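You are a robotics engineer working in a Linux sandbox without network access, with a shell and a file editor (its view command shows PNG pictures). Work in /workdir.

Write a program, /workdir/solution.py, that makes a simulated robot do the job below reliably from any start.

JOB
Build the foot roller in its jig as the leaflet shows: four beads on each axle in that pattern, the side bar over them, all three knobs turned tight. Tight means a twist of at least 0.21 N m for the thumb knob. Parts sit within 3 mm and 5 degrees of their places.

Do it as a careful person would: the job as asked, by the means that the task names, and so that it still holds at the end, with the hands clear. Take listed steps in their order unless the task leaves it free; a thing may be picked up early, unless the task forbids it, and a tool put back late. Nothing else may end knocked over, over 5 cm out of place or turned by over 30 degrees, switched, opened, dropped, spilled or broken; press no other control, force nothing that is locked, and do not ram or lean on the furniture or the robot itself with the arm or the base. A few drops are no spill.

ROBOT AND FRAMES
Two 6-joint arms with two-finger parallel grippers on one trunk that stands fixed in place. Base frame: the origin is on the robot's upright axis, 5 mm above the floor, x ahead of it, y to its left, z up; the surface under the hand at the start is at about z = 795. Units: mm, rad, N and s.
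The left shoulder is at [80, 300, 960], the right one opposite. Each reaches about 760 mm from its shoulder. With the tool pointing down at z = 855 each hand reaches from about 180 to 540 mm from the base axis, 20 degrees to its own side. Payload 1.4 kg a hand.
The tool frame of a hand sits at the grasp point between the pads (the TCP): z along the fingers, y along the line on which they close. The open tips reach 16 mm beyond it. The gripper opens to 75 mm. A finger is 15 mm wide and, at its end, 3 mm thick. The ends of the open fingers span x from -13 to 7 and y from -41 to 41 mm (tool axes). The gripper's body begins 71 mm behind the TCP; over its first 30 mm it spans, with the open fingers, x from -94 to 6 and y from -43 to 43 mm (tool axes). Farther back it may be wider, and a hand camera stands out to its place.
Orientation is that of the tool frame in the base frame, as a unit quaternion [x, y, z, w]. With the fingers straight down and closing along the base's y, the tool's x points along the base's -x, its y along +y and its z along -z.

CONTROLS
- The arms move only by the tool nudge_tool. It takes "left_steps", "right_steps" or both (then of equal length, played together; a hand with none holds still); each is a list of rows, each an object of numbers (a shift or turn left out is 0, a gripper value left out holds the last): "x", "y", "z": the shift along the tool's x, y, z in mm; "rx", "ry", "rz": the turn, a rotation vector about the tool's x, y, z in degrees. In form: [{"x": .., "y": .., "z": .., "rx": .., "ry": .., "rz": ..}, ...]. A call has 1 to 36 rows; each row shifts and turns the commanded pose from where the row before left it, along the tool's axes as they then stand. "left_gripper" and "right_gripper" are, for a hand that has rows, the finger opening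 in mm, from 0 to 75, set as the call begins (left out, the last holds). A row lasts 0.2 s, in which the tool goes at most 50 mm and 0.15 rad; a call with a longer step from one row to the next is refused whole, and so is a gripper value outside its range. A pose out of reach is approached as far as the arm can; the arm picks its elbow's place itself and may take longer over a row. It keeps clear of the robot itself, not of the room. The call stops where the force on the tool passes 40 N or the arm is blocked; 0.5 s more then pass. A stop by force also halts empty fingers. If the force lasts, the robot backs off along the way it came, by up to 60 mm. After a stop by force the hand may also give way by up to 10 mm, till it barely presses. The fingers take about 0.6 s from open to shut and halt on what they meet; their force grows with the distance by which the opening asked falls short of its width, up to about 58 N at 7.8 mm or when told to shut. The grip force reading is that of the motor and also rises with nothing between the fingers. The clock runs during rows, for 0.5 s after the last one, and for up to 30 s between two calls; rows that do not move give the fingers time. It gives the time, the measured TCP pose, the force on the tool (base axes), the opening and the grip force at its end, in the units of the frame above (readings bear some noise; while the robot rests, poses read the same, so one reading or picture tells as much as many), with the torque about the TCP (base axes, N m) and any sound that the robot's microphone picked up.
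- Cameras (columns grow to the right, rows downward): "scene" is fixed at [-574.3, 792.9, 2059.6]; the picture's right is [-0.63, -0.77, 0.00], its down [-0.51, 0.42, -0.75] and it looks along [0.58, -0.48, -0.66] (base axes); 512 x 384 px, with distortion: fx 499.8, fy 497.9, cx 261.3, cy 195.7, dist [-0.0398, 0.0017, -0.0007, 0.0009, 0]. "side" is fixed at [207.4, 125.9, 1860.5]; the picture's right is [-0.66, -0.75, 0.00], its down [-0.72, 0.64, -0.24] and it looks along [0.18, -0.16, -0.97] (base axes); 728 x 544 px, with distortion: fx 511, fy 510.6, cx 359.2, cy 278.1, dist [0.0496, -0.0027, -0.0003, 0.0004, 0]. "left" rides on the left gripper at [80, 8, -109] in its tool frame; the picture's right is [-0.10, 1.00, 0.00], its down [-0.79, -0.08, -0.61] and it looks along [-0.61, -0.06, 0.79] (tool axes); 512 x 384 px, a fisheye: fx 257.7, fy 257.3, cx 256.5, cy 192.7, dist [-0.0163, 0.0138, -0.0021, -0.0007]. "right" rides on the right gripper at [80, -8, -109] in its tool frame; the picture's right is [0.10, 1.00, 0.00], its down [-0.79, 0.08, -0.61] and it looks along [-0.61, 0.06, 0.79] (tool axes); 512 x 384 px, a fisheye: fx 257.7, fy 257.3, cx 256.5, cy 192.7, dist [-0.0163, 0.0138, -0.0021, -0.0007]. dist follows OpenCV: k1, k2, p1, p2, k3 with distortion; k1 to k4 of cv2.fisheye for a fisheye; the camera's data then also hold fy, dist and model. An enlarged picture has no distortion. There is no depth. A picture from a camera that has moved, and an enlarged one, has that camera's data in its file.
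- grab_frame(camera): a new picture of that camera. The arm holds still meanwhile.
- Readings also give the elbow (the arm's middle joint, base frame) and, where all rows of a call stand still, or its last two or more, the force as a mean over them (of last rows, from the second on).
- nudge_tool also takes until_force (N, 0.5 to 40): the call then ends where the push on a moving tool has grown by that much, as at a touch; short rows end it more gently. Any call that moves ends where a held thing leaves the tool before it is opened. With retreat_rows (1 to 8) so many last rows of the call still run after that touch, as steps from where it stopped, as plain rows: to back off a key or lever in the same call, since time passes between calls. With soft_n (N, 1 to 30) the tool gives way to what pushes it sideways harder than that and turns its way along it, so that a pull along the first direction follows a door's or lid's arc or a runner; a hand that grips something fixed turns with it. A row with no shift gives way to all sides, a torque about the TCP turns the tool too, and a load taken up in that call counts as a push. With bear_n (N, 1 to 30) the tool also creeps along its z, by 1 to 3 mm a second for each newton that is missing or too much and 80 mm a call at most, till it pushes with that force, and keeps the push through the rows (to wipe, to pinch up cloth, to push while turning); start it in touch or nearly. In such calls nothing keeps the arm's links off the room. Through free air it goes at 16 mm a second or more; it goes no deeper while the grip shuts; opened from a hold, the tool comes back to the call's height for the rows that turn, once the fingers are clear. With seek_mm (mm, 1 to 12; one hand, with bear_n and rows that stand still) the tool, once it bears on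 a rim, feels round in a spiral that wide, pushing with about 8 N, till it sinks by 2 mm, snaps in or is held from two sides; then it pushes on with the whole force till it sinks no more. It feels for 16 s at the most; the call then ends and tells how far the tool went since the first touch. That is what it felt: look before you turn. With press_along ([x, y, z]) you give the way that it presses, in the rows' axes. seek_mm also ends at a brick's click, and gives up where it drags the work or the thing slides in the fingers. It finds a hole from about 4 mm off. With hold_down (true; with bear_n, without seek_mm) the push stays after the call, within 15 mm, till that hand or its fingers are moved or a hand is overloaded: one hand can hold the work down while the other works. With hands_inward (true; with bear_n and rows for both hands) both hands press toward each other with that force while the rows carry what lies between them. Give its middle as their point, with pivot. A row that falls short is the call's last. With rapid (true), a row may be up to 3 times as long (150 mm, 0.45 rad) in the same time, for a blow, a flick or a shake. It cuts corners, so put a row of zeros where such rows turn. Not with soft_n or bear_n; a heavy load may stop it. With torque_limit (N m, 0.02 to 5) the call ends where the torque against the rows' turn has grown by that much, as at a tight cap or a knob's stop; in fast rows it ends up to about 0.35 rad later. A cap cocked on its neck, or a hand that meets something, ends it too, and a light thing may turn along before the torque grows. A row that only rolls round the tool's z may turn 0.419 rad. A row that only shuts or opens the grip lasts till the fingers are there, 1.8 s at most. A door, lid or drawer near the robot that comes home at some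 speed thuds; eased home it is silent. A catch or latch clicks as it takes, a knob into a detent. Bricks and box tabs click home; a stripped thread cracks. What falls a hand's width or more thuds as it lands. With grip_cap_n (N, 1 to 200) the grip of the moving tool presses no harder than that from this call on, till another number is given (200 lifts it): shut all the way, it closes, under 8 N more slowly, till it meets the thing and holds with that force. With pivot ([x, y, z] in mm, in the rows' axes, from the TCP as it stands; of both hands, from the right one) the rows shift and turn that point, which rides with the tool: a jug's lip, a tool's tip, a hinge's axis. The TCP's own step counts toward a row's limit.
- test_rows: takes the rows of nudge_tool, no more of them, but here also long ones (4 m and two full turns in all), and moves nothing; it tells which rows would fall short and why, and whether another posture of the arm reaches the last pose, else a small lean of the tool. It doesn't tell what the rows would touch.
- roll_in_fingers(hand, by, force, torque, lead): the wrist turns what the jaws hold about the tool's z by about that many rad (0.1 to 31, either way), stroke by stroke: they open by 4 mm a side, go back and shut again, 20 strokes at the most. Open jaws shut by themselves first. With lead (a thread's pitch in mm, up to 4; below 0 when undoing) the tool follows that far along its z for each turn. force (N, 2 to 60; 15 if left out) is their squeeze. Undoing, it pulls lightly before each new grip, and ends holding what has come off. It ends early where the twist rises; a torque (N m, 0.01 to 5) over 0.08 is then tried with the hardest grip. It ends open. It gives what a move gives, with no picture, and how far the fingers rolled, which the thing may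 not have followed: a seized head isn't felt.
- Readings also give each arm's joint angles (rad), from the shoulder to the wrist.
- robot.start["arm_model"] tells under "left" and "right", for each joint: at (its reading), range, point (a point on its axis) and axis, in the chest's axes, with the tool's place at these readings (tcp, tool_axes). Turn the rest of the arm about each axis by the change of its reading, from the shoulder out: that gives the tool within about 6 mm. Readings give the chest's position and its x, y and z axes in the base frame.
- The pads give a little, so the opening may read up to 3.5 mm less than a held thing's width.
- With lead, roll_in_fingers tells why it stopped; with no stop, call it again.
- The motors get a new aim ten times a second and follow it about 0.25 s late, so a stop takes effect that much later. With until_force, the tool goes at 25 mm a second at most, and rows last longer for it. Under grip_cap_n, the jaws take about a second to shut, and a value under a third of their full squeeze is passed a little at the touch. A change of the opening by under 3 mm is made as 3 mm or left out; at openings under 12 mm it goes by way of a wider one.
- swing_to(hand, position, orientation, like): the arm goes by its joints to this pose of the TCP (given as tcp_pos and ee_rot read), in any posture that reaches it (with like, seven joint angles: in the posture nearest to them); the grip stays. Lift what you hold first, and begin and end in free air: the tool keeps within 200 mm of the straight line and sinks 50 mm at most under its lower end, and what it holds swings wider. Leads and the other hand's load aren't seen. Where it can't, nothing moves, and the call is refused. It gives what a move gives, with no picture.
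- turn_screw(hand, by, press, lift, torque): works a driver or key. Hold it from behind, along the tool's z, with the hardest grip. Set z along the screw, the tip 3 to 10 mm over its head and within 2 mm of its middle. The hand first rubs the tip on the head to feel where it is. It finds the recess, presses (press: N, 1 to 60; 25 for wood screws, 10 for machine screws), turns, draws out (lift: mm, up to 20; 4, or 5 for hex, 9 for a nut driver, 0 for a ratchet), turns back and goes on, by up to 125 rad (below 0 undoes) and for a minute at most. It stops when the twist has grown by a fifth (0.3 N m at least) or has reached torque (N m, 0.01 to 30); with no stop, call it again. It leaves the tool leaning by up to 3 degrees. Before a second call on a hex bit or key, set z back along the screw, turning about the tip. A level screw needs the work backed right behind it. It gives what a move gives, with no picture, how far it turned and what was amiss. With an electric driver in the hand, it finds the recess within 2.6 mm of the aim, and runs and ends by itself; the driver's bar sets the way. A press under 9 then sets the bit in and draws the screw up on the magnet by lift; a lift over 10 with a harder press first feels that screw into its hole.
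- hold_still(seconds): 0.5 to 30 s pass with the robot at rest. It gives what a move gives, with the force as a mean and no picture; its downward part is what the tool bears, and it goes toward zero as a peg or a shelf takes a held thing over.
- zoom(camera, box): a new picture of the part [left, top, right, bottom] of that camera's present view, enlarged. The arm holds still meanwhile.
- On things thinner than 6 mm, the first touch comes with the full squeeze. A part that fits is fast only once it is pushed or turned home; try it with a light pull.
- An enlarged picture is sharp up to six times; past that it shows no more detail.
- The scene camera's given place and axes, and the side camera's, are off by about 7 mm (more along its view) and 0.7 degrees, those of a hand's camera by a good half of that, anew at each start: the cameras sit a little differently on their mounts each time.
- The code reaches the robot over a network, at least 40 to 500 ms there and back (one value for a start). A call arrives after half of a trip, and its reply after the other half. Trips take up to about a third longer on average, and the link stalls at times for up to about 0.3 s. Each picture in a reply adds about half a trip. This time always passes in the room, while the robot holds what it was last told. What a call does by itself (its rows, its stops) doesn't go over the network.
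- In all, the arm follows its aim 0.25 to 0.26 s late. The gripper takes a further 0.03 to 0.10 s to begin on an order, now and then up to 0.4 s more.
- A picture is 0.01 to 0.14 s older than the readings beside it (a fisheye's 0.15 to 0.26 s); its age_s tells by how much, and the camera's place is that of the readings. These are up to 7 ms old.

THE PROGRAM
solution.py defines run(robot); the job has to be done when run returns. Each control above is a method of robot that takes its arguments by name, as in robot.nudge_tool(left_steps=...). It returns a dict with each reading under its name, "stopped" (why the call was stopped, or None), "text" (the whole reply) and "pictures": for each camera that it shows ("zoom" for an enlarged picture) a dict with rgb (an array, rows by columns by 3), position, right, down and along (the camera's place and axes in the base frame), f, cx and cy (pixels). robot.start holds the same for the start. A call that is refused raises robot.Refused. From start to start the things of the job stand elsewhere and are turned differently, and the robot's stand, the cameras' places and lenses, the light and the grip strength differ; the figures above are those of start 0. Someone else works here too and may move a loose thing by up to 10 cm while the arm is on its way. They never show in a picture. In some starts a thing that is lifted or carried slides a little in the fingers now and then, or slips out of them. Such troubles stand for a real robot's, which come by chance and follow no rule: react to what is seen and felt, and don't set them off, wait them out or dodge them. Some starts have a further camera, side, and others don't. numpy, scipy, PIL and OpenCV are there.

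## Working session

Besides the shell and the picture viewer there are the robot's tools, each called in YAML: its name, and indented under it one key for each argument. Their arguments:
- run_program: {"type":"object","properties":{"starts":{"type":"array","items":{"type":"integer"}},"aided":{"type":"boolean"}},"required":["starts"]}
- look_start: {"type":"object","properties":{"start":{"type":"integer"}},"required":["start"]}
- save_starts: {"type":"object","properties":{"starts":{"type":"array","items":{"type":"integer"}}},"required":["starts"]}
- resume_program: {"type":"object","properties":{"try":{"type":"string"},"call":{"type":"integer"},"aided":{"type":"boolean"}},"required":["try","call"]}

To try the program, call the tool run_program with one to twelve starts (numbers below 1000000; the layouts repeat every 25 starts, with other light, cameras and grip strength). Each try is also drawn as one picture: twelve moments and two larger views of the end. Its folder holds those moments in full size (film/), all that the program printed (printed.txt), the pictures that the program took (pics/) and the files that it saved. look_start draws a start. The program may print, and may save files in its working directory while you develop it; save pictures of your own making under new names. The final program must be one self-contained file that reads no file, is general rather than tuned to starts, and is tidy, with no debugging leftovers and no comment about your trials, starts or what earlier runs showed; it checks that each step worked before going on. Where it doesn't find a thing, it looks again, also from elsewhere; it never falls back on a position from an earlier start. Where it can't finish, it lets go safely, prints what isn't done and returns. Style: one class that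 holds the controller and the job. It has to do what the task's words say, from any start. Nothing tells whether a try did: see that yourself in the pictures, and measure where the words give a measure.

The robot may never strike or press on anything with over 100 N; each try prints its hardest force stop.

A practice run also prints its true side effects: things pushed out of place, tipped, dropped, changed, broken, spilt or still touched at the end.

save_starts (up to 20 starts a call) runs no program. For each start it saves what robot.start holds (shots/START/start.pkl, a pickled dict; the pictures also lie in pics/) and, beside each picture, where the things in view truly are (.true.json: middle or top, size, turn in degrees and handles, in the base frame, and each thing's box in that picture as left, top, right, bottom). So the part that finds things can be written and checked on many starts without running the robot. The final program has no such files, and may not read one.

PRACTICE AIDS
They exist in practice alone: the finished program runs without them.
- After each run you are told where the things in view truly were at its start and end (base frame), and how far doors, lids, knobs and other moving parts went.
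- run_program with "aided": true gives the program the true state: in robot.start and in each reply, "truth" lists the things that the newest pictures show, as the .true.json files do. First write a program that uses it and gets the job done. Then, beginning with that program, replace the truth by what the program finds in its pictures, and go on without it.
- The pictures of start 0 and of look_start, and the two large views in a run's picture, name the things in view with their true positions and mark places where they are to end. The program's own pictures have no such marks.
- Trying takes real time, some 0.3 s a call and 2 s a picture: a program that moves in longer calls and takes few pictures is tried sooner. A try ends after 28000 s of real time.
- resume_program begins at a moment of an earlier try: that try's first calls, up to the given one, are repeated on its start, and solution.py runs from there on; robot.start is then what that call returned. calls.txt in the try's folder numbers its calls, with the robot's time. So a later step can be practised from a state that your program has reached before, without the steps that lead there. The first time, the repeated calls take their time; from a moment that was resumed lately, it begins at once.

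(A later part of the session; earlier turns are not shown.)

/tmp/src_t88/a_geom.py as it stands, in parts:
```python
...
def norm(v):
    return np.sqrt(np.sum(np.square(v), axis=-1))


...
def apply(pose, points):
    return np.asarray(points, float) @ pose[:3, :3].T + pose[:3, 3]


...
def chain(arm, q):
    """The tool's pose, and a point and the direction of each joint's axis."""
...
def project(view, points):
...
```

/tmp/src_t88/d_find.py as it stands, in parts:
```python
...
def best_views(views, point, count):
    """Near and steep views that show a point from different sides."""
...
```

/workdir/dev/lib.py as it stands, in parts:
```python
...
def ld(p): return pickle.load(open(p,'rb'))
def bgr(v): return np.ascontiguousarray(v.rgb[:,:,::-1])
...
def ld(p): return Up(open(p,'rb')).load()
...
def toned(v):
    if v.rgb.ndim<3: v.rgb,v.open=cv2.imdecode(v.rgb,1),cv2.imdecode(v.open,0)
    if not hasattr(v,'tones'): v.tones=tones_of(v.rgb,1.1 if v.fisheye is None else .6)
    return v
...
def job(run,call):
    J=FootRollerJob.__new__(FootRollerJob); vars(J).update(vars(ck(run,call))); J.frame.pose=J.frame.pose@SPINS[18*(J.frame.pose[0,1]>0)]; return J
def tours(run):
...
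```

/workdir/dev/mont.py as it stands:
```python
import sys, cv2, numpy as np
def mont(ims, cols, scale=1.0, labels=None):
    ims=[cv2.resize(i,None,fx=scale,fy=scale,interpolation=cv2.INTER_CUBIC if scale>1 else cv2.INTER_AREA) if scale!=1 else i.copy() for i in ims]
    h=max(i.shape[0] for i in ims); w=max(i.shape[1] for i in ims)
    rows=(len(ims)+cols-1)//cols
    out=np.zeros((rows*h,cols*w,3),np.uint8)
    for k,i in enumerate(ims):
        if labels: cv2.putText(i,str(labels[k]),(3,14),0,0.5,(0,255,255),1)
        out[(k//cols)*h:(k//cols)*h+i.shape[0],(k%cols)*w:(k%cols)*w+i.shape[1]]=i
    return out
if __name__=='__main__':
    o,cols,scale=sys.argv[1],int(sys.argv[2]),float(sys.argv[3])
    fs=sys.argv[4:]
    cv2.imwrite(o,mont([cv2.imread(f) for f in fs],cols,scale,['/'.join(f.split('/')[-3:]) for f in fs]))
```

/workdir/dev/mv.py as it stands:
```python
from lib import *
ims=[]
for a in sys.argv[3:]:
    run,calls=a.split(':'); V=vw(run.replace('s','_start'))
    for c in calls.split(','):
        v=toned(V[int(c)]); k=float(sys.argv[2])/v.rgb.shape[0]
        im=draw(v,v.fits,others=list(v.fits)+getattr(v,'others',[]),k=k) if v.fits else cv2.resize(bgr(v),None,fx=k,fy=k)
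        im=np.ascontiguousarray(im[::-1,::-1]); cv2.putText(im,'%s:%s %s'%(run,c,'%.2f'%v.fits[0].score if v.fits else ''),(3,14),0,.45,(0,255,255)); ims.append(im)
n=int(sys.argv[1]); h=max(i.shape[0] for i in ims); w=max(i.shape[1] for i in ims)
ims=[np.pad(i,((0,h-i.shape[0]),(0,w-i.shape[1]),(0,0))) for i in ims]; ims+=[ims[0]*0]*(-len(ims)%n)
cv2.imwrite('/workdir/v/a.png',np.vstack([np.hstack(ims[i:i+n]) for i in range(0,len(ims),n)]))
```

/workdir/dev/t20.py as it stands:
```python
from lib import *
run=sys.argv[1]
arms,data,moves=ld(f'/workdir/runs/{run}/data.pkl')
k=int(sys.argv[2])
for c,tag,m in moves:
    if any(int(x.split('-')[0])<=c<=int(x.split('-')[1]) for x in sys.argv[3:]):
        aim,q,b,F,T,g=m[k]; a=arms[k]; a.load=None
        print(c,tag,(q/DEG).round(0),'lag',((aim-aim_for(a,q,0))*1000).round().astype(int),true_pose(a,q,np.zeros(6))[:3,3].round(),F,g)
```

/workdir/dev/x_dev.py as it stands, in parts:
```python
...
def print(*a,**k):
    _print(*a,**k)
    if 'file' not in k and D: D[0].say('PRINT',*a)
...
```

```bash
cd /workdir && grep -H "TEXT" runs/02[7-9]*/log.txt runs/03[0-3]*/log.txt | grep -v "TEXT heard" | sed -E 's/:\[.*\(rows? [0-9]+: ([^;]*);.*/ \1/; s/:\[[0-9 ]*\]//' | cut -c1-150 | sort | uniq -c | head -30; cd dev; python3 t20.py 033_start75 1 464-476 2>&1 | head -30
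cat > t89.py <<'E'
from lib import *
import glob
def skel(a,q):
    T,P,_=chain(a,q)
    segs={'upper':(P[1],P[2]),'fore':(P[2],P[3]),'link':(P[3],P[4]),'hand':(P[4],apply(T,[-45,0,-70])),'fing':(apply(T,[-45,0,-70]),T[:3,3]),'cam':(apply(T,[0,0,-120]),apply(T,[90,0,-120]))}
    return {k:np.linspace(*v,12) for k,v in segs.items()}
out=[]
for d in sorted(glob.glob('/workdir/runs/03[1-3]*')):
    arms,data,moves=ld(d+'/data.pkl'); best={}
    for c,tag,m in moves:
        A,B=[skel(a,mm[1]) for a,mm in zip(arms,m)]
        for i in A:
            for j in B:
                x=norm(A[i][:,None]-B[j]).min(); k=tuple(sorted((i,j)))
                if x<best.get(k,(999,))[0]: best[k]=(x,c)
    out+=[(k,round(x),d[-11:],c) for k,(x,c) in best.items()]
for k in sorted(set(o[0] for o in out)):
    print(k,[o[1:] for o in sorted(o for o in out if o[0]==k)[:4]])
E
OMP_NUM_THREADS=1 python3 t89.py
```

```text
      1 runs/027_start14/log.txt the arm would meet the robot's body
      2 runs/027_start24/log.txt the arm would meet the robot's body
      2 runs/028_start39/log.txt TEXT stopped in row 7 (right hand): the held thing left the tool; the commanded pose is now the measured one
      1 runs/028_start41/log.txt the arm is stretched
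      1 runs/028_start42/log.txt TEXT stopped in row 9 (right hand): the held thing left the tool; the commanded pose is now the measured one
      1 runs/028_start43/log.txt TEXT stopped in row 8 (right hand): the held thing left the tool; the commanded pose is now the measured one
      1 runs/028_start43/log.txt the arm would meet the robot's body
      1 runs/028_start45/log.txt TEXT stopped in row 4 (left hand): the held thing left the tool; the commanded pose is now the measured one
    566 runs/029_start26/log.txt TEXT stops so far: 1
      2 runs/029_start26/log.txt TEXT the left forearm leant on something, up to 14 N | stops so far: 1
      1 runs/029_start26/log.txt TEXT the left forearm leant on something, up to 15 N | stops so far: 1 | stopped in row 17 (left hand): the arm was blocked; 
      1 runs/029_start27/log.txt TEXT stopped in row 6 (left hand): the held thing left the tool; the commanded pose is now the measured one
      3 runs/029_start27/log.txt TEXT the right forearm leant on something, up to 10 N
      1 runs/029_start27/log.txt TEXT the right forearm leant on something, up to 11 N
      4 runs/029_start27/log.txt TEXT the right forearm leant on something, up to 12 N
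      2 runs/029_start27/log.txt TEXT the right forearm leant on something, up to 13 N
      1 runs/029_start27/log.txt TEXT the right forearm leant on something, up to 6 N
      1 runs/029_start27/log.txt TEXT the right forearm leant on something, up to 8 N
      2 runs/029_start27/log.txt TEXT the right forearm leant on something, up to 9 N
      1 runs/029_start31/log.txt TEXT stopped in row 5 (right hand): the held thing left the tool; the commanded pose is now the measured one
      1 runs/029_start32/log.txt TEXT stopped in row 8 (right hand): the held thing left the tool; the commanded pose is now the measured one
      1 runs/031_start52/log.txt TEXT stopped in row 8 (left hand): the held thing left the tool; the commanded pose is now the measured one
      1 runs/031_start55/log.txt TEXT stopped in row 7 (left hand): the held thing left the tool; the commanded pose is now the measured one
      1 runs/031_start58/log.txt TEXT stopped in row 3 (right hand): the held thing left the tool; the commanded pose is now the measured one
      2 runs/031_start58/log.txt the arm would meet the robot's body
      1 runs/031_start66/log.txt TEXT stopped in row 8 (right hand): the held thing left the tool; the commanded pose is now the measured one
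      2 runs/031_start69/log.txt TEXT stops so far: 1, the hardest at 43 N
      1 runs/031_start69/log.txt TEXT stops so far: 1, the hardest at 43 N | stopped in row 11 (right hand): the force on the tool passed its limit at 43 N (t
     77 runs/031_start69/log.txt TEXT stops so far: 2, the hardest at 43 N
      1 runs/031_start69/log.txt TEXT stops so far: 2, the hardest at 43 N | stopped in row 2 (right hand): the force on the tool passed its limit at 40 N (th
464 take [ -6.  30.  90.  31. -18. -37.] lag [ -5  17 -11  -8 -14 -10] [ 529. -321.   80.] [-3.1, 1.0, 1.3] 55.9
465 take [ -5.  30.  91.  31. -18. -37.] lag [ -7  18 -12  -9 -14 -11] [ 528. -320.   81.] [-1.6, 0.4, -1.0] 55.9
467 take [ -5.  34.  95.  23. -18. -37.] lag [ 1 38 15 -8 12 -8] [ 532. -319.   37.] [0.0, 0.9, 3.6] 55.5
468 take [ -5.  35.  95.  23. -18. -38.] lag [ 1 39  5 16  6 -7] [ 532. -319.   35.] [-1.7, 1.0, 3.8] 55.5
469 take [ -5.  35.  95.  23. -18. -38.] lag [ 0 39  3 17 16 14] [ 532. -319.   34.] [-1.3, 1.7, 3.1] 55.9
470 take [ -5.  35.  95.  23. -18. -38.] lag [ 0 37  2 19 16  1] [ 532. -318.   34.] [-2.9, 1.0, 4.0] 55.5
471 take [ -5.  35.  95.  23. -17. -37.] lag [ 0 33  5 17 19 12] [ 532. -318.   32.] [-2.3, 0.9, 4.6] 55.9
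472 take [ -5.  35.  95.  23. -18. -38.] lag [-10  33   1  19   5   5] [ 532. -319.   32.] [-2.0, 0.8, 3.4] 55.5
473 take [ -5.  35.  94.  23. -17. -38.] lag [-10  32   3  14   1   1] [ 532. -319.   32.] [-3.1, 2.2, 4.3] 55.5
474 take [ -5.  35.  94.  23. -18. -38.] lag [-1  2  2 -2  2  0] [ 533. -319.   34.] [-2.7, 0.3, 3.0] 55.5
475 take [ -5.  31.  88.  34. -18. -37.] lag [ -2 -20 -23  16   0   0] [ 530. -317.   87.] [-0.1, -0.6, -1.9] 55.9
476  [-15.  -6. 109.  63. -14. -43.] lag [ -6  -8 -24  10  11  -4] [ 320. -354.  184.] [0.2, 0.4, -1.6] 55.9
('cam', 'cam') [(168, '032_start90', 537), (173, '032_start95', 1154), (176, '031_start50', 550), (178, '033_start75', 949)]
('cam', 'fing') [(104, '032_start90', 930), (113, '032_start83', 852), (114, '031_start50', 548), (114, '032_start95', 1154)]
('cam', 'fore') [(180, '033_start81', 870), (189, '032_start94', 721), (191, '032_start79', 489), (195, '031_start69', 512)]
('cam', 'hand') [(136, '032_start90', 537), (144, '033_start82', 289), (146, '032_start95', 1154), (148, '033_start75', 949)]
('cam', 'link') [(190, '032_start76', 99), (195, '031_start51', 99), (199, '031_start55', 686), (200, '032_start80', 682)]
('cam', 'upper') [(171, '032_start94', 719), (171, '033_start81', 870), (179, '031_start69', 513), (197, '032_start95', 1000)]
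('fing', 'fing') [(125, '033_start75', 735), (130, '031_start50', 379), (130, '031_start55', 159), (130, '032_start80', 259)]
('fing', 'fore') [(135, '032_start79', 489), (136, '033_start82', 428), (140, '033_start75', 900), (144, '032_start94', 858)]
('fing', 'hand') [(125, '033_start75', 735), (129, '031_start50', 379), (130, '032_start80', 262), (131, '031_start55', 282)]
('fing', 'link') [(143, '031_start50', 310), (144, '031_start73', 239), (146, '032_start78', 101), (147, '031_start52', 233)]
('fing', 'upper') [(138, '031_start58', 366), (147, '032_start83', 491), (156, '032_start94', 719), (163, '031_start69', 513)]
('fore', 'fore') [(181, '032_start90', 803), (187, '033_start81', 912), (214, '032_start94', 719), (224, '031_start69', 512)]
('fore', 'hand') [(135, '032_start79', 489), (136, '033_start82', 428), (140, '033_start75', 900), (144, '032_start94', 858)]
('fore', 'link') [(158, '033_start81', 870), (166, '032_start94', 721), (175, '031_start69', 512), (181, '032_start90', 803)]
('fore', 'upper') [(166, '032_start90', 803), (189, '033_start81', 865), (214, '031_start58', 364), (217, '032_start94', 719)]
('hand', 'hand') [(147, '033_start82', 289), (151, '031_start50', 310), (157, '033_start75', 331), (160, '032_start78', 731)]
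('hand', 'link') [(146, '031_start50', 310), (155, '033_start82', 289), (162, '032_start78', 753), (162, '032_start80', 682)]
('hand', 'upper') [(138, '031_start58', 366), (149, '032_start83', 491), (153, '032_start94', 719), (157, '033_start81', 870)]
('link', 'link') [(199, '032_start76', 96), (206, '031_start51', 96), (210, '031_start55', 686), (211, '032_start80', 682)]
('link', 'upper') [(157, '033_start81', 870), (159, '032_start90', 803), (166, '032_start94', 719), (175, '031_start69', 513)]
('upper', 'upper') [(375, '031_start58', 364), (377, '032_start90', 801), (386, '032_start83', 489), (392, '032_start78', 762)]
```

```bash
cd /workdir && cat src/c_sight.py; cat dev/t88.py; cat dev/ed.py; cat dev/lib.py | head -80
```

```text
# ---------------------------------------------------------------- fitting shapes to pictures

# How far a view's pose is usually off (turn, shift) once the arm is calibrated.
VIEW_SPREAD = np.array([0.003, 0.003, 0.003, 1.5, 1.5, 1.5])


def sample(image, pixels):
    flat = pixels.reshape(len(pixels), -1, 2).astype(np.float32)
    values = cv2.remap(image, flat, None, cv2.INTER_LINEAR, borderMode=cv2.BORDER_REPLICATE)
    return values.reshape(pixels.shape[:-1] + image.shape[2:])


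def tones_of(rgb, blur):
    """Log brightness, and the log ratios of red to green and of green to blue."""
    logs = np.log(cv2.GaussianBlur(rgb.astype(np.float32), (0, 0), blur) + 20)
    return logs @ np.float32([[0.3, 1.5, 0], [0.5, -1.5, 1.5], [0.2, 0, -1.5]])


def mask_hand(view, seat, margin):
    """Marks the part of a view that neither the lens's rim nor its own hand covers."""
    lines = sight_lines(view, np.mgrid[1.5:view.rgb.shape[1]:4, 1.5:view.rgb.shape[0]:4].T)
    rays = apply(seat, lines[:, :, None] * np.arange(70, 200, 4)[:, None])
    clear = (np.minimum(finger_distance(rays, view.gap), body_distance(rays)).min(axis=2) > margin) & (lines[..., 2] > 0.51)
    view.open = cv2.resize(np.pad(np.uint8(clear[1:-1, 1:-1]), 1), view.rgb.shape[1::-1], interpolation=cv2.INTER_NEAREST)


def mask_things(view, things):
    """Leaves out what a view shows of these things."""
    for thing in things:
        pixels = project(view, apply(thing.pose, thing.shape.skin))
        cv2.fillConvexPoly(view.open, cv2.convexHull(np.clip(pixels, -9999, 9999).astype(np.int32)), 0)


def visible_edges(thing, view, others, most):
    """Points on the thing's outline and creases that the view shows, and their directions; in its own axes.

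    In an enlarged view, points that would crowd into the same square mm of the picture count as one.
    """
    edges = thing.shape.fine_edges if view.fisheye is None else thing.shape.edges
    eye = apply(inv(thing.pose), view.pose[:3, 3])
    one, two = (np.sum((eye - edges[:, :3]) * edges[:, k:k + 3], axis=1) > 0 for k in (6, 9))
    edges = edges[(one != two) | (one & (edges[:, 12] > 0))]
    pixels = project(view, apply(thing.pose, edges[:, :3]))
    kept = np.flatnonzero(sample(view.open, pixels))
    if view.fisheye is None:
        kept = np.intersect1d(kept, np.unique((pixels * norm(eye) / view.focal).round() @ [1, 1e4], return_index=True)[1])
    edges = edges[kept[:most]]
    points = apply(thing.pose, edges[:, :3])
    sight = (view.pose[:3, 3] - points)[:, None]
    rays = points[:, None] + unit(sight) * np.minimum(np.linspace(1.6, 11, 30) ** 2, norm(sight) - 25)[..., None]
    shown = thing_distance(thing, rays[:, :14]).min(axis=1) > np.clip(thing_distance(thing, points) - 0.2, -3.5, -0.7)
    for other in others:
        if other is not thing and norm(other.pose[:3, 3] - thing.pose[:3, 3]) < 200:
            shown &= thing_distance(other, rays).min(axis=1) > 0.7
    for tool, gap in view.hands:
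        if norm(tool[:3, 3] - thing.pose[:3, 3]) < 220:
            local = apply(inv(tool), rays)
            shown &= np.minimum(finger_distance(local, gap), body_distance(local)).min(axis=1) > 1.2
    return edges[shown, :3], edges[shown, 3:6]


def edge_profiles(view, pose, edges, reach):
    """Across each edge: its point and direction, the offsets tried, and how much each looks like that edge."""
    points, along = apply(pose, edges[0]), edges[1] @ pose[:3, :3].T
    sight = unit(points - view.pose[:3, 3])
    across = unit(np.cross(along, sight))
    pixels, aside, onward = project(view, np.array([points, points + across, points + np.cross(sight, across)]))
    step = max(1 / np.median(norm(aside - pixels)), reach / 9)
    count = max(int(reach / step), 2) + 2
    offsets = np.arange(-count, count + 1) * step
    grid = (pixels[:, None, None] + (aside - pixels)[:, None, None] * offsets[:, None, None]
            + (onward - pixels)[:, None, None] * step * np.array([-1, 0, 1])[:, None])
    tones = sample(view.tones, grid)
    change = norm((tones[:, 2:] - tones[:, :-2]).mean(axis=2))
    stray = norm(ndimage.uniform_filter1d(tones[:, :, 2] - tones[:, :, 0], 3, axis=1))[:, 1:-1]
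    return points, across, offsets[1:-1], change, (change ** 2 - stray ** 2) / (change ** 2 + stray ** 2 + 0.002)


def edge_misses(view, pose, edges, reach):
    """For each edge point: itself, the way across, how far off the picture's edge is, the tolerance and the merit."""
    points, across, offsets, change, likeness = edge_profiles(view, pose, edges, reach)
    before, here, after = change[:, :-2], change[:, 1:-1], change[:, 2:]
    merit = np.maximum(likeness[:, 1:-1], 0) * (here >= before) * (here > after)
    rank = merit * np.sqrt(here) * np.exp(-1.5 * (offsets[1:-1] / offsets[-1]) ** 2)
    best = np.arange(len(points)), rank.argmax(axis=1)
    fraction = 0.5 * (after - before)[best] / np.maximum((2 * here - before - after)[best], 1e-6)
    misses = offsets[best[1] + 1] + np.clip(fraction, -1, 1) * (offsets[1] - offsets[0])
    return points, across, misses, np.full(len(points), 0.3 * offsets[-1]), merit[best]


def fit(thing, views, spread, reaches, others=(), axes=np.eye(3), most=300, group=()):
    """Moves a thing so that its edges fall on those in the views; or else those of a group that moves with it.

    Spread tells how far it may be off (turn, shift) in the given axes. The result's support counts the edge
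    points that the pictures bear out, and its score is their share.
    """
    found = Record(shape=thing.shape, pose=thing.pose)
    scale = block_diag(axes, axes) / np.asarray(spread)
    prior = scale @ scale.T
    for k, reach in enumerate(reaches):
        members = [moved(each, found.pose @ inv(thing.pose)) for each in group or [thing]]
        if k % 2 == 0:
            outlines = [visible_edges(each, view, [*members, *others], each.shape.landmarks if group else most)
                        for view, each in product(views, members)]
        parts = [edge_misses(view, each.pose, edges, reach)
                 for (view, each), edges in zip(product(views, members), outlines) if len(edges[0]) > 4]
        if not parts:
            return Record(shape=thing.shape, pose=thing.pose, support=0.0, score=0.0)
        points, across, misses, widths, merits = map(np.concatenate, zip(*parts))
        rows, step = np.c_[np.cross(points - found.pose[:3, 3], across), across], np.zeros(6)
        for slack in (3, 1.5, 1):
            agreement = merits / (1 + ((misses - rows @ step) / (slack * widths)) ** 2)
            weighted = rows.T * 0.2 * agreement / widths ** 2
            step = np.linalg.solve(weighted @ rows + prior, weighted @ misses - prior @ difference(found.pose, thing.pose))
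        found.pose, found.support = stepped(found.pose, step), agreement.sum()
        found.score = found.support / (len(points) + 10)
    return found


def register(view, thing, known):
    """Corrects the pose of a view of a thing by the known things round it; gives the correction."""
    fits = []
    for aside in (0, -2.5, 2.5, -5, 5):
        start, *group = (moved(each, rigid(shift=aside * view.pose[:3, 0])) for each in [thing, *known])
        fits.append(fit(start, [view], VIEW_SPREAD, (3, 2, 1.5, 1, 0.7, 0.7), [thing], group=group))
    found = max(fits, key=lambda each: (each.support + 30) * (1 - norm((each.pose - thing.pose)[:3, 3] / 20) ** 2))
    change = thing.pose @ inv(found.pose)
    view.pose = change @ view.pose
    return change


def best_fit(shape, poses, views, spread, reaches=(8, 6, 5, 4, 3, 2, 1.5, 1), **more):
    fits = [fit(Record(shape=shape, pose=pose), views, spread, reaches, **more) for pose in poses]
    return max(fits, key=lambda found: found.score)


def fit_held(thing, tool, views, others):
    """Finds a part near where the fingers are thought to have it; failing that, where it may have slid."""
    def near(poses, reaches=(3, 2, 2, 1.5, 1, 0.7)):
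        return [fit(Record(shape=thing.shape, pose=pose), views, [0.03, 0.1, 0.03, 3, 2, 3],
                    np.maximum(reaches, thing.shape.roughness), others, tool[:3, :3]) for pose in poses]

    def likeliest(fits, doubt_per_mm=0.012):
        return max(fits, key=lambda each: each.score - doubt_per_mm * norm((each.pose - thing.pose)[:3, 3]))

    ways = (0, EZ, -EZ, heading_of(tool), -heading_of(tool), tool[:3, 1], -tool[:3, 1])
    found = likeliest(near([thing.pose], (5, 4, 3, 2, 1.5, 1, 0.7))
                      + near([shifted(thing.pose, 2.5 * way) for way in ways]))
    if found.score < 0.4 + 0.05 * thing.shape.roughness:
        slides = [tool @ rigid(rot(EY * turn), (x, 0, z)) @ inv(tool) @ found.pose
                  for turn in (-0.3, 0, 0.3) for x, z in ((0, 0), (-7, 0), (7, 0), (0, -7), (0, 7))]
        sags = [shifted(thing.pose, -depth * EZ) for depth in range(5, 24, 3)]
        found = likeliest([found] + near(slides, (8, 6, 5, 4, 3, 2, 1.5, 1)) + near(sags), 0.007)
    if thing.shape is KNOB:
        # The fingers hide most of a knob from the side, so the fit is tried all along the nearer line of sight.
        sight = unit(min(((found.pose - view.pose)[:3, 3] for view in views), key=norm))
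        found = likeliest(near([shifted(found.pose, 1.5 * step * sight) for step in range(-4, 5)], (1.5, 1, 1, 0.7)))
    return found


def level_shifts(reach):
    return np.mgrid[-reach:reach + 1:4, -reach:reach + 1:4, :1].reshape(3, -1).T


def comb(shape, poses, shifts, views):
    """The few poses, each under its best shift, whose outlines the pictures bear out at all."""
    scores, counts = np.zeros((len(poses), len(shifts))), np.full(len(poses), 10)
    for (i, pose), view in product(enumerate(poses), views):
        points, along = visible_edges(Record(shape=shape, pose=pose), view, (), 80)
        if len(points):
            pixels, onward = project(view, apply(pose, [points, points + along]))
            onward = unit(onward - pixels) * 2 * view.focal / norm((pose - view.pose)[:3, 3])
            grid = pixels + project(view, pose[:3, 3] + shifts[:, None]) - project(view, pose[:3, 3])
            stray, change = (norm(sample(view.tones, grid + way) - sample(view.tones, grid - way)) ** 2
                             for way in (onward, onward[:, ::-1] * [1, -1]))
            scores[i] += np.sum((change - stray) / (change + stray + 0.01), axis=1)
            counts[i] += len(points)
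    best = scores.max(axis=1) / counts
    return [shifted(poses[i], shifts[scores[i].argmax()]) for i in np.argsort(-best)[:4] if best[i] > 0.2]
from lib import *
import re
par=int(sys.argv[1]); runs=sorted(os.path.basename(d) for b in sys.argv[2:] for d in glob.glob(f'/workdir/runs/{b}_*'))
os.makedirs('finds',exist_ok=True)
for run in runs[par::2]:
    if run in('031_start69',): continue
    for T in tours(run):
        c=T[-1].call; p=f'finds/{run}_{c}.pkl'
        if os.path.exists(p) or T[0].call<70: continue
        J=job(run,T[0].call); V=[toned(v) for v in T]
        for v in V: mask_things(v,J.built)
        finds=find_small_parts(V,J.frame)+find_bars(V); n=len(finds)
        J.sort_out(finds,V,.42)
        for sh in (GROOVED,KNOB): finds+=find_strays(V,J.frame,J.things+J.built+[J.frame],sh)
        for i,f in enumerate(finds): f.stray=i>=n; f.ok=plausible(f,V,J.frame); f.shape=f.shape.name
        pickle.dump(finds,open(p,'wb')); print(run,c,flush=True)
        for v in T: v.tones=v.rgb=None
class F:
    def __init__(s,n):
        import glob; s.p=glob.glob('/workdir/src/%s_*.py'%n)[0] if len(n)==1 else '/workdir/dev/'+n; s.t=open(s.p).read()
    def __enter__(s): return s
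    def __exit__(s,e,*a):
        if not e: open(s.p,'w').write(s.t)
    def sub(s,a,b):
        assert a in s.t,a; s.t=s.t.replace(a,b)
    def span(s,a,b,c):
        i=s.t.index(a); j=s.t.index(b,i+1) if b else len(s.t); s.t=s.t[:i]+c+s.t[j:]
import sys, pickle, glob, os
sys.path.insert(0,'/workdir/dev')
from mont import mont
def load_src(g, parts=None):
    for f in sorted(glob.glob('/workdir/src/*.py')):
        if parts is None or os.path.basename(f)[0] in parts:
            exec(compile(open(f).read(),f,'exec'),g)
load_src(globals())
np.set_printoptions(precision=2, suppress=True, linewidth=220)
def ld(p): return pickle.load(open(p,'rb'))
def bgr(v): return np.ascontiguousarray(v.rgb[:,:,::-1])
ALL=(0,1,3,5,8,12,15,18,19,20,22,23)
SH={'grooved roller bead':GROOVED,'knobbly roller bead':KNOBBLY,'smooth roller bead':SMOOTH,'thumb knob':KNOB,'roller side bar':BAR}
def dset(s):
    arms,sp,th,V=ld(f'/workdir/dev/d{s}.pkl'); M={}
    for v in V:
        v.tones=tones_of(v.rgb,1.1 if v.fisheye is None else .6)
        if v.tag=='survey':
            if v.hand not in M: mask_hand(v,camera_seat(arms[v.hand]),2.5); M[v.hand]=v.open
            v.open=M[v.hand]
        else: v.open=np.pad(np.ones(np.array(v.rgb.shape[:2])-8,np.uint8),4)
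        v.hands=[(v.tools[h],v.gaps[h]) for h in v.tools] if v.tag!='survey' else []
    return arms,sp,th,V
def draw(v,things,im=None,col=(0,255,0),others=(),k=1):
    if im is None: im=cv2.resize(bgr(v),None,fx=k,fy=k,interpolation=cv2.INTER_CUBIC)
    for t in things:
        p,_=visible_edges(t,v,others,600)
        for u in project(v,apply(t.pose,p)): cv2.circle(im,tuple(int(x) for x in np.clip(((u+.5)*k-.5)*16,-1e5,1e5)),16,col,-1,cv2.LINE_AA,4)
    return im
def tilt(T): return np.arccos(np.clip(T[2,2],-1,1))/DEG

def rviews(d):
    V=ld(d+'/views.pkl')
    for v in V: v.tones=tones_of(v.rgb,1.1 if v.fisheye is None else .6)
    return V
def untone(im): return np.clip(np.exp(np.nan_to_num(im)@np.linalg.inv(np.float32([[0.3, 1.5, 0], [0.5, -1.5, 1.5], [0.2, 0, -1.5]])))-20,0,255).astype(np.uint8)[:,:,::-1].copy()
def cellxy(p): return (int((p[1]+640)/2),int((p[0]-160)/2))
SHAPES={x.name:x for x in (GROOVED,KNOBBLY,SMOOTH,KNOB,BAR,FRAME)}
class Up(pickle.Unpickler):
    def persistent_load(s,n): return SHAPES[n]
def ld(p): return Up(open(p,'rb')).load()
def vw(run):
    out={}
    with open(f'/workdir/runs/{run}/views.pkl','rb') as f:
        while f.peek(1): out.update({v.call:v for v in Up(f).load()})
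    return out
def toned(v):
    if v.rgb.ndim<3: v.rgb,v.open=cv2.imdecode(v.rgb,1),cv2.imdecode(v.open,0)
    if not hasattr(v,'tones'): v.tones=tones_of(v.rgb,1.1 if v.fisheye is None else .6)
    return v
def ck(run,call):
    c=max(int(f.split('ck_')[1][:-4]) for f in glob.glob(f'/workdir/runs/{run}/ck_*.pkl') if int(f.split('ck_')[1][:-4])<=call); return Record(**ld(f'/workdir/runs/{run}/ck_{c}.pkl'))
def dd(a,b): x=difference(a,b); return '[%.1f %.1f %.1f | %.1f %.1f %.1f]'%(*(x[:3]/DEG),*x[3:])
def drawfit(V,start,f,anchors,others=()):
    out=[]
    for i,v in enumerate(V):
        m=rigid(shift=start[:3,3]); C=stepped(m,f.state[6*i+6:6*i+12])@inv(m) if anchors else np.eye(4)
        T=[Record(shape=t.shape,pose=C@t.pose) for t in (f,*anchors)]
        out.append(np.ascontiguousarray(draw(v,T,others=T+[o for o in others if not any(o is a for a in anchors)])[::-1,::-1]))
    return out
def nm(t): return '%s(%.0f,%.0f,%.0f t%.0f)'%(t.shape.name.replace('thumb knob','T').replace('side bar','B')[0],*t.pose[:3,3],tilt(t.pose))+('/%.2f'%t.score if hasattr(t,'score') else '')
def job(run,call):
    J=FootRollerJob.__new__(FootRollerJob); vars(J).update(vars(ck(run,call))); J.frame.pose=J.frame.pose@SPINS[18*(J.frame.pose[0,1]>0)]; return J
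def tours(run):
    T=[]; last=None
    for v in vw(run).values():
        if v.tag=='tour':
            if last!='tour' or (v.hand=='left' and T[-1][-1].hand=='right'): T.append([])
            T[-1].append(v)
        last=v.tag
    return T
```

```bash
cd /workdir/dev && grep -E "^\[(4[0-9]|[5-9][0-9]) .*parts" ../runs/033_start75/log.txt | cut -c1-700; grep "take " ../runs/033_start75/log.txt | grep -v fit@ | cut -c1-100 | head -14; python3 mv.py 2 450 033s75:466 2>&1 | tail -2
```

```text
[70 130] parts B(363,-37,25 t0)/0.79 s(418,319,13 t0)/0.74 k(502,194,21 t0)/0.73 s(318,-349,19 t22)/0.71 k(529,-319,22 t0)/0.70 k(345,101,22 t0)/0.69 T(277,78,21 t0)/0.69 T(414,130,20 t0)/0.68 k(326,-277,22 t0)/0.66 T(278,-107,21 t0)/0.65 g(299,-189,23 t0)/0.61 g(402,-343,20 t28)/0.60 g(342,278,18 t18)/0.58 g(267,150,23 t0)/0.54 g(551,-208,19 t23)/0.53 g(265,250,23 t0)/0.53
[76 173] take right s(318,-349,19 t22) lean 45 head -91 merit 10.6
[130 300] take right g(551,-208,19 t23) lean 50 head -2 merit 11.6
[184 428] take left g(267,150,23 t0) lean 50 head -66 merit 11.2
[236 555] take right g(299,-189,23 t0) lean 30 head 39 merit 11.7
[292 688] take right k(326,-277,22 t0) lean 35 head 5 merit 12.0
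[346 816] take left k(345,101,22 t0) lean 35 head -38 merit 12.0
[404 949] take left g(265,250,23 t0) lean 30 head -61 merit 11.0
[461 1084] take right k(529,-319,22 t0) lean 30 head 36 merit 11.0
[587 1377] take right k(529,-319,22 t0) lean 30 head -59 merit 10.9
[641 1510] take left k(502,194,22 t0) lean 40 head -14 merit 11.5
[702 1645] take left s(417,319,13 t0) lean 30 head 3 merit 10.7
[759 1780] take right g(402,-344,20 t27) lean 15 head -90 merit 10.8
[816 1919] take left g(342,278,18 t18) lean 30 head 91 merit 10.5
[874 2058] take left B(363,-37,25 t0) lean 40 head -89 merit 11.2
```

View /workdir/v/a.png

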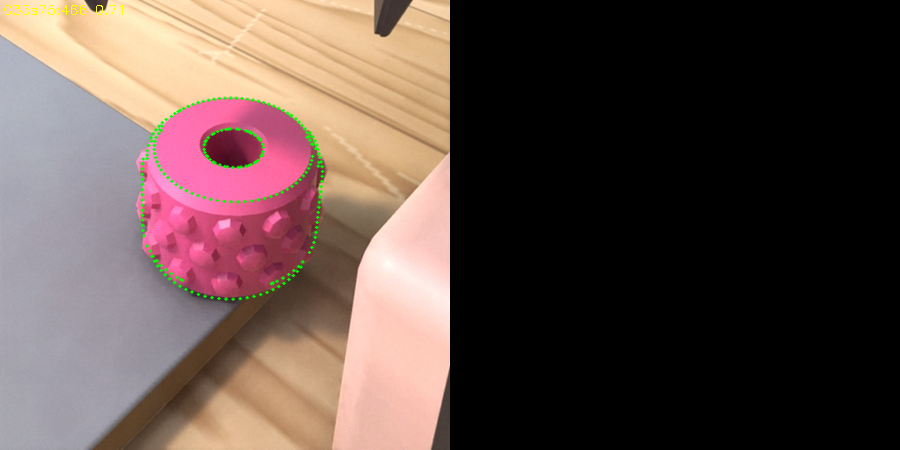

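```bash
cd /workdir/dev && sed -n 235,400p ../src/a_geom.py; cat > t90.py <<'E'
from lib import *
run=sys.argv[1]
J=job(run,100); V=[toned(v) for v in tours(run)[-1]]
print(len(J.clutter)//4); C=J.clutter[:len(J.clutter)//4]
p=np.array(eval(sys.argv[2]),float)
print(C[norm((C-p)[:,:2])<160].round())
out=[]
for v in best_views(V,p,6):
    im=cv2.resize(bgr(v),None,fx=1,fy=1)
    for u in project(v,C): cv2.circle(im,tuple(int(x) for x in np.clip(u,-1e4,1e4)),2,(0,255,0),-1)
    out.append(im[::-1,::-1])
cv2.imwrite('/workdir/v/a.png',np.vstack([np.hstack(out[:3]),np.hstack(out[3:])]))
E
OMP_NUM_THREADS=1 python3 t90.py 033_start75 "(500,-380,20)" | head -40
```

```text
    q = goal = solve_joints(arm, inv(shoulder_seat(arm)) @ pose)
    for _ in range(rounds):
        q = q + goal - true_joints(arm, q, slack)
    return q


def posture_for(arm, pose, margin=0.03):
    """Roughly the same, or None if the joints would not be that far inside their ranges."""
    if joint_room(arm, motor_joints(arm, pose, rounds=0) - arm.faults[0]).min() < margin:
        return None
    q = motor_joints(arm, pose, rounds=2)
    return q if joint_room(arm, q).min() > margin else None


def camera_seat(arm):
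    return stepped(arm.mount, arm.faults[4])


# ---------------------------------------------------------------- cameras

def camera_pose(picture):
    u, _, vt = np.linalg.svd(np.column_stack([picture["right"], picture["down"], picture["along"]]))
    return rigid(u @ vt, picture["position"])


def make_view(picture, arm):
    """A hand camera's picture together with the pose that the arm's model gives it."""
    return Record(rgb=picture["rgb"], hand=arm.name, joints=arm.joints, slack=arm.slack, gap=arm.gap,
                  pose=tool_pose(arm) @ camera_seat(arm),
                  focal=np.array([picture["f"], picture.get("fy", picture["f"])]),
                  centre=np.array([picture["cx"], picture["cy"]]) - 0.5,
                  fisheye=np.r_[picture["dist"][::-1], 1] if picture.get("model") == "fisheye" else None)


def project(view, points):
    local = (np.asarray(points, float) - view.pose[:3, 3]) @ view.pose[:3, :3]
    if view.fisheye is None:
        scale = 1 / np.maximum(local[..., 2], 1e-3)
    else:
        radius = norm(local[..., :2]) + 1e-9
        angle = np.arctan2(radius, local[..., 2])
        scale = angle * np.polyval(view.fisheye, np.minimum(angle, 1.5) ** 2) / radius
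    return local[..., :2] * scale[..., None] * view.focal + view.centre


def sight_lines(view, pixels):
    """Unit vectors through pixels, in the camera's axes."""
    flat = (np.asarray(pixels, float) - view.centre) / view.focal
    if view.fisheye is None:
        return unit(np.concatenate([flat, np.ones_like(flat[..., :1])], axis=-1))
    angle = radius = norm(flat)[..., None] + 1e-9
    for _ in range(6):
        angle = radius / np.polyval(view.fisheye, angle ** 2)
    return np.concatenate([flat * np.sin(angle) / radius, np.cos(angle)], axis=-1)


# ---------------------------------------------------------------- calibration

def track_features(views):
    """Spots seen in three or more views: each sighting's view, spot and line of sight."""
    sift = cv2.SIFT_create(contrastThreshold=0.015, enable_precise_upscale=True)
    lines, marks = [], []
    for view in views:
        grey = cv2.cvtColor(view.rgb, cv2.COLOR_RGB2GRAY)
        keys, words = sift.detectAndCompute(grey, cv2.erode(view.open, np.ones((11, 11))))
        small = np.array([key.size < 14 for key in keys])
        lines.append(sight_lines(view, np.array([key.pt for key in keys])[small]))
        marks.append(np.sqrt(words[small] / words[small].sum(axis=1, keepdims=True)))
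    first = np.r_[0, np.cumsum([len(line) for line in lines])]
    links = []
    for i, j in zip(*np.triu_indices(len(views), 1)):
        alike = marks[i] @ marks[j].T
        best, likest, mutual = alike.argmax(axis=1), alike.max(axis=1), alike.max(axis=0)
        alike[np.arange(len(best)), best] = 0
        a = np.flatnonzero((1 - likest < 0.64 * (1 - alike.max(axis=1))) & (mutual[best] == likest))
        if len(a) < 18:
            continue
        here, there = lines[i][a], lines[j][best[a]]
        _, agree = cv2.findEssentialMat(here[:, :2] / here[:, 2:], there[:, :2] / there[:, 2:], np.eye(3),
                                        cv2.USAC_ACCURATE, 0.999, 0.005)
        if agree is not None and agree.sum() >= 16:
            links.append(np.c_[first[i] + a, first[j] + best[a]][agree.ravel() > 0])
    links = np.concatenate(links)
    graph = sparse.coo_matrix((np.ones(len(links)), links.T), (first[-1], first[-1]))
    spot = sparse.csgraph.connected_components(graph, directed=False)[1]
    keep = np.bincount(spot)[spot] >= 3
    return (np.repeat(np.arange(len(views)), np.diff(first))[keep],
            np.unique(spot[keep], return_inverse=True)[1], np.concatenate(lines)[keep])


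def fault_effects(arm, view):
    """The camera pose that the model gives for a view, and how each fault would move it."""
    nudges = np.diag(FAULT_SPREAD.ravel() / 100)
    trials = [Record(**vars(arm) | dict(faults=arm.faults + nudge.reshape(6, 6))) for nudge in nudges]
    camera, *moved = (true_pose(each, view.joints, view.slack) @ camera_seat(each) for each in [arm] + trials)
    return camera, np.transpose([difference(pose, camera) for pose in moved]) / nudges.diagonal()


def fault_prior(arm):
    """The inverse covariance of the faults: each is small, and in the home posture they nearly cancel at the TCP."""
    by_joint = joint_effects(arm, arm.home, chain(arm, arm.home)[0][:3, 3])[3:]
    rows = np.hstack([by_joint * term for term in fault_terms(arm, arm.home, np.zeros(6))] + [np.eye(3, 12, 9)]) / 4
    return np.diag(FAULT_SPREAD.ravel() ** -2) + rows.T @ rows


def calibrate(arms, views):
    """Bundle adjustment of the arms' faults and the views' poses; gives the well-placed spots."""
    seen_in, spot, lines = track_features(views)
    n, count = len(views), spot.max() + 1
    scatter, prior = np.array([0.002] * 3 + [0.6] * 3), block_diag(*map(fault_prior, arms))

    def gathered(shape, index, values):
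        total = np.zeros(shape + values.shape[1:])
        np.add.at(total, index, values)
        return total

    for k, tolerance in enumerate(np.repeat([0.06, 0.03, 0.015, 0.008, 0.004, 0.002], 3)):
        poses = np.array([view.pose for view in views])[seen_in]
        eyes, rays = poses[:, :3, 3], np.einsum("nij,nj->ni", poses[:, :3, :3], lines)
        if k in (0, 2, 4, 7):
            across = np.eye(3) - 0.9999 * rays[:, :, None] * rays[:, None, :]
            spots = np.linalg.solve(gathered((count,), spot, across),
                                    gathered((count,), spot, across @ (eyes + 500 * rays)[..., None]))[..., 0]
        distance, toward = norm(spots[spot] - eyes), unit(spots[spot] - eyes)
        miss = norm(toward - rays)
        weight = (2 * (distance > 80) / np.hypot(tolerance, miss))[:, None, None]
        error = weight * (toward - rays)[..., None]
        by_spot = weight * (np.eye(3) - toward[:, :, None] * toward[:, None, :]) / distance[:, None, None]
        by_view = np.concatenate([weight * skew(rays), -by_spot], axis=2).transpose(0, 2, 1)
        spread = np.linalg.inv(gathered((count,), spot, by_spot @ by_spot) + 1e-5 * np.eye(3))
        pull = gathered((count,), spot, by_spot @ error)
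        mixed = gathered((count, n), (spot, seen_in), by_view @ by_spot).reshape(count, 6 * n, 3)
        reduced = mixed @ spread
        matrix = block_diag(block_diag(*gathered((n,), seen_in, by_view @ by_view.transpose(0, 2, 1)))
                            - np.tensordot(reduced, mixed, ([0, 2], [0, 2])), prior)
        slope = np.r_[gathered((n,), seen_in, by_view @ error).ravel() - (reduced @ pull).sum(axis=0)[:, 0],
                      prior @ np.ravel([arm.faults for arm in arms])]
        for i, view in enumerate(views):
            a = [arm.name for arm in arms].index(view.hand)
            modelled, effects = fault_effects(arms[a], view)
            columns = np.r_[6 * i + np.arange(6), 6 * n + 36 * a + np.arange(36)]
            rows = np.c_[np.eye(6), -effects] / scatter[:, None]
            matrix[np.ix_(columns, columns)] += rows.T @ rows
            slope[columns] += rows.T @ (difference(view.pose, modelled) / scatter)
        step = -np.linalg.solve(matrix, slope)
        spots -= (spread @ (pull + (step[:6 * n] @ mixed)[..., None]))[..., 0]
        for view, change in zip(views, step.reshape(-1, 6)):
            view.pose = stepped(view.pose, change)
        for arm, change in zip(arms, step[6 * n:].reshape(-1, 6, 6)):
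            arm.faults = arm.faults + change
    sure = (np.bincount(spot, miss < 0.004) >= 3) & (np.trace(spread, axis1=1, axis2=2) < 9)
    return spots[sure], np.median(miss)


def table_frame(spots, height):
    """The transform that puts the plane of the table's spots, near that height, at z = 0."""
    spots = spots[abs(spots[:, 2] - height) < 45]
    terms = np.c_[spots[:, :2], np.ones(len(spots))]
    trios = np.random.default_rng(0).integers(len(spots), size=(600, 3))
    planes = (np.linalg.pinv(terms[trios]) @ spots[trios, 2:])[..., 0]
    plane = max(planes[norm(planes[:, :2]) < 0.04], key=lambda p: np.sum(abs(terms @ p - spots[:, 2]) < 1.5))
    for _ in range(8):
        weight = 1 / (1 + ((terms @ plane - spots[:, 2]) / 2) ** 2)
        plane = np.linalg.lstsq(terms * weight[:, None], spots[:, 2] * weight)[0]
    return rigid(rot([-plane[1], plane[0], 0])) @ rigid(shift=-plane[2] * EZ)
477
[[ 503. -464.   45.]
 [ 510. -453.   25.]
 [ 505. -444.   31.]
 [ 515. -445.   33.]
 [ 502. -388.   45.]
 [ 530. -404.   59.]
 [ 503. -390.   21.]
 [ 503. -389.   21.]
 [ 512. -363.   49.]
 [ 506. -459.   38.]
 [ 503. -408.   39.]
 [ 504. -399.   23.]
 [ 508. -374.   53.]
 [ 504. -429.   25.]
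 [ 503. -423.   28.]
 [ 504. -419.   33.]
 [ 504. -419.   21.]
 [ 504. -416.   28.]
 [ 520. -394.   59.]
 [ 515. -388.   57.]
 [ 500. -387.   45.]
 [ 500. -387.   45.]
 [ 518. -382.   58.]
 [ 504. -449.   38.]
 [ 506. -438.   39.]
 [ 503. -449.   23.]
 [ 503. -426.   19.]]
```

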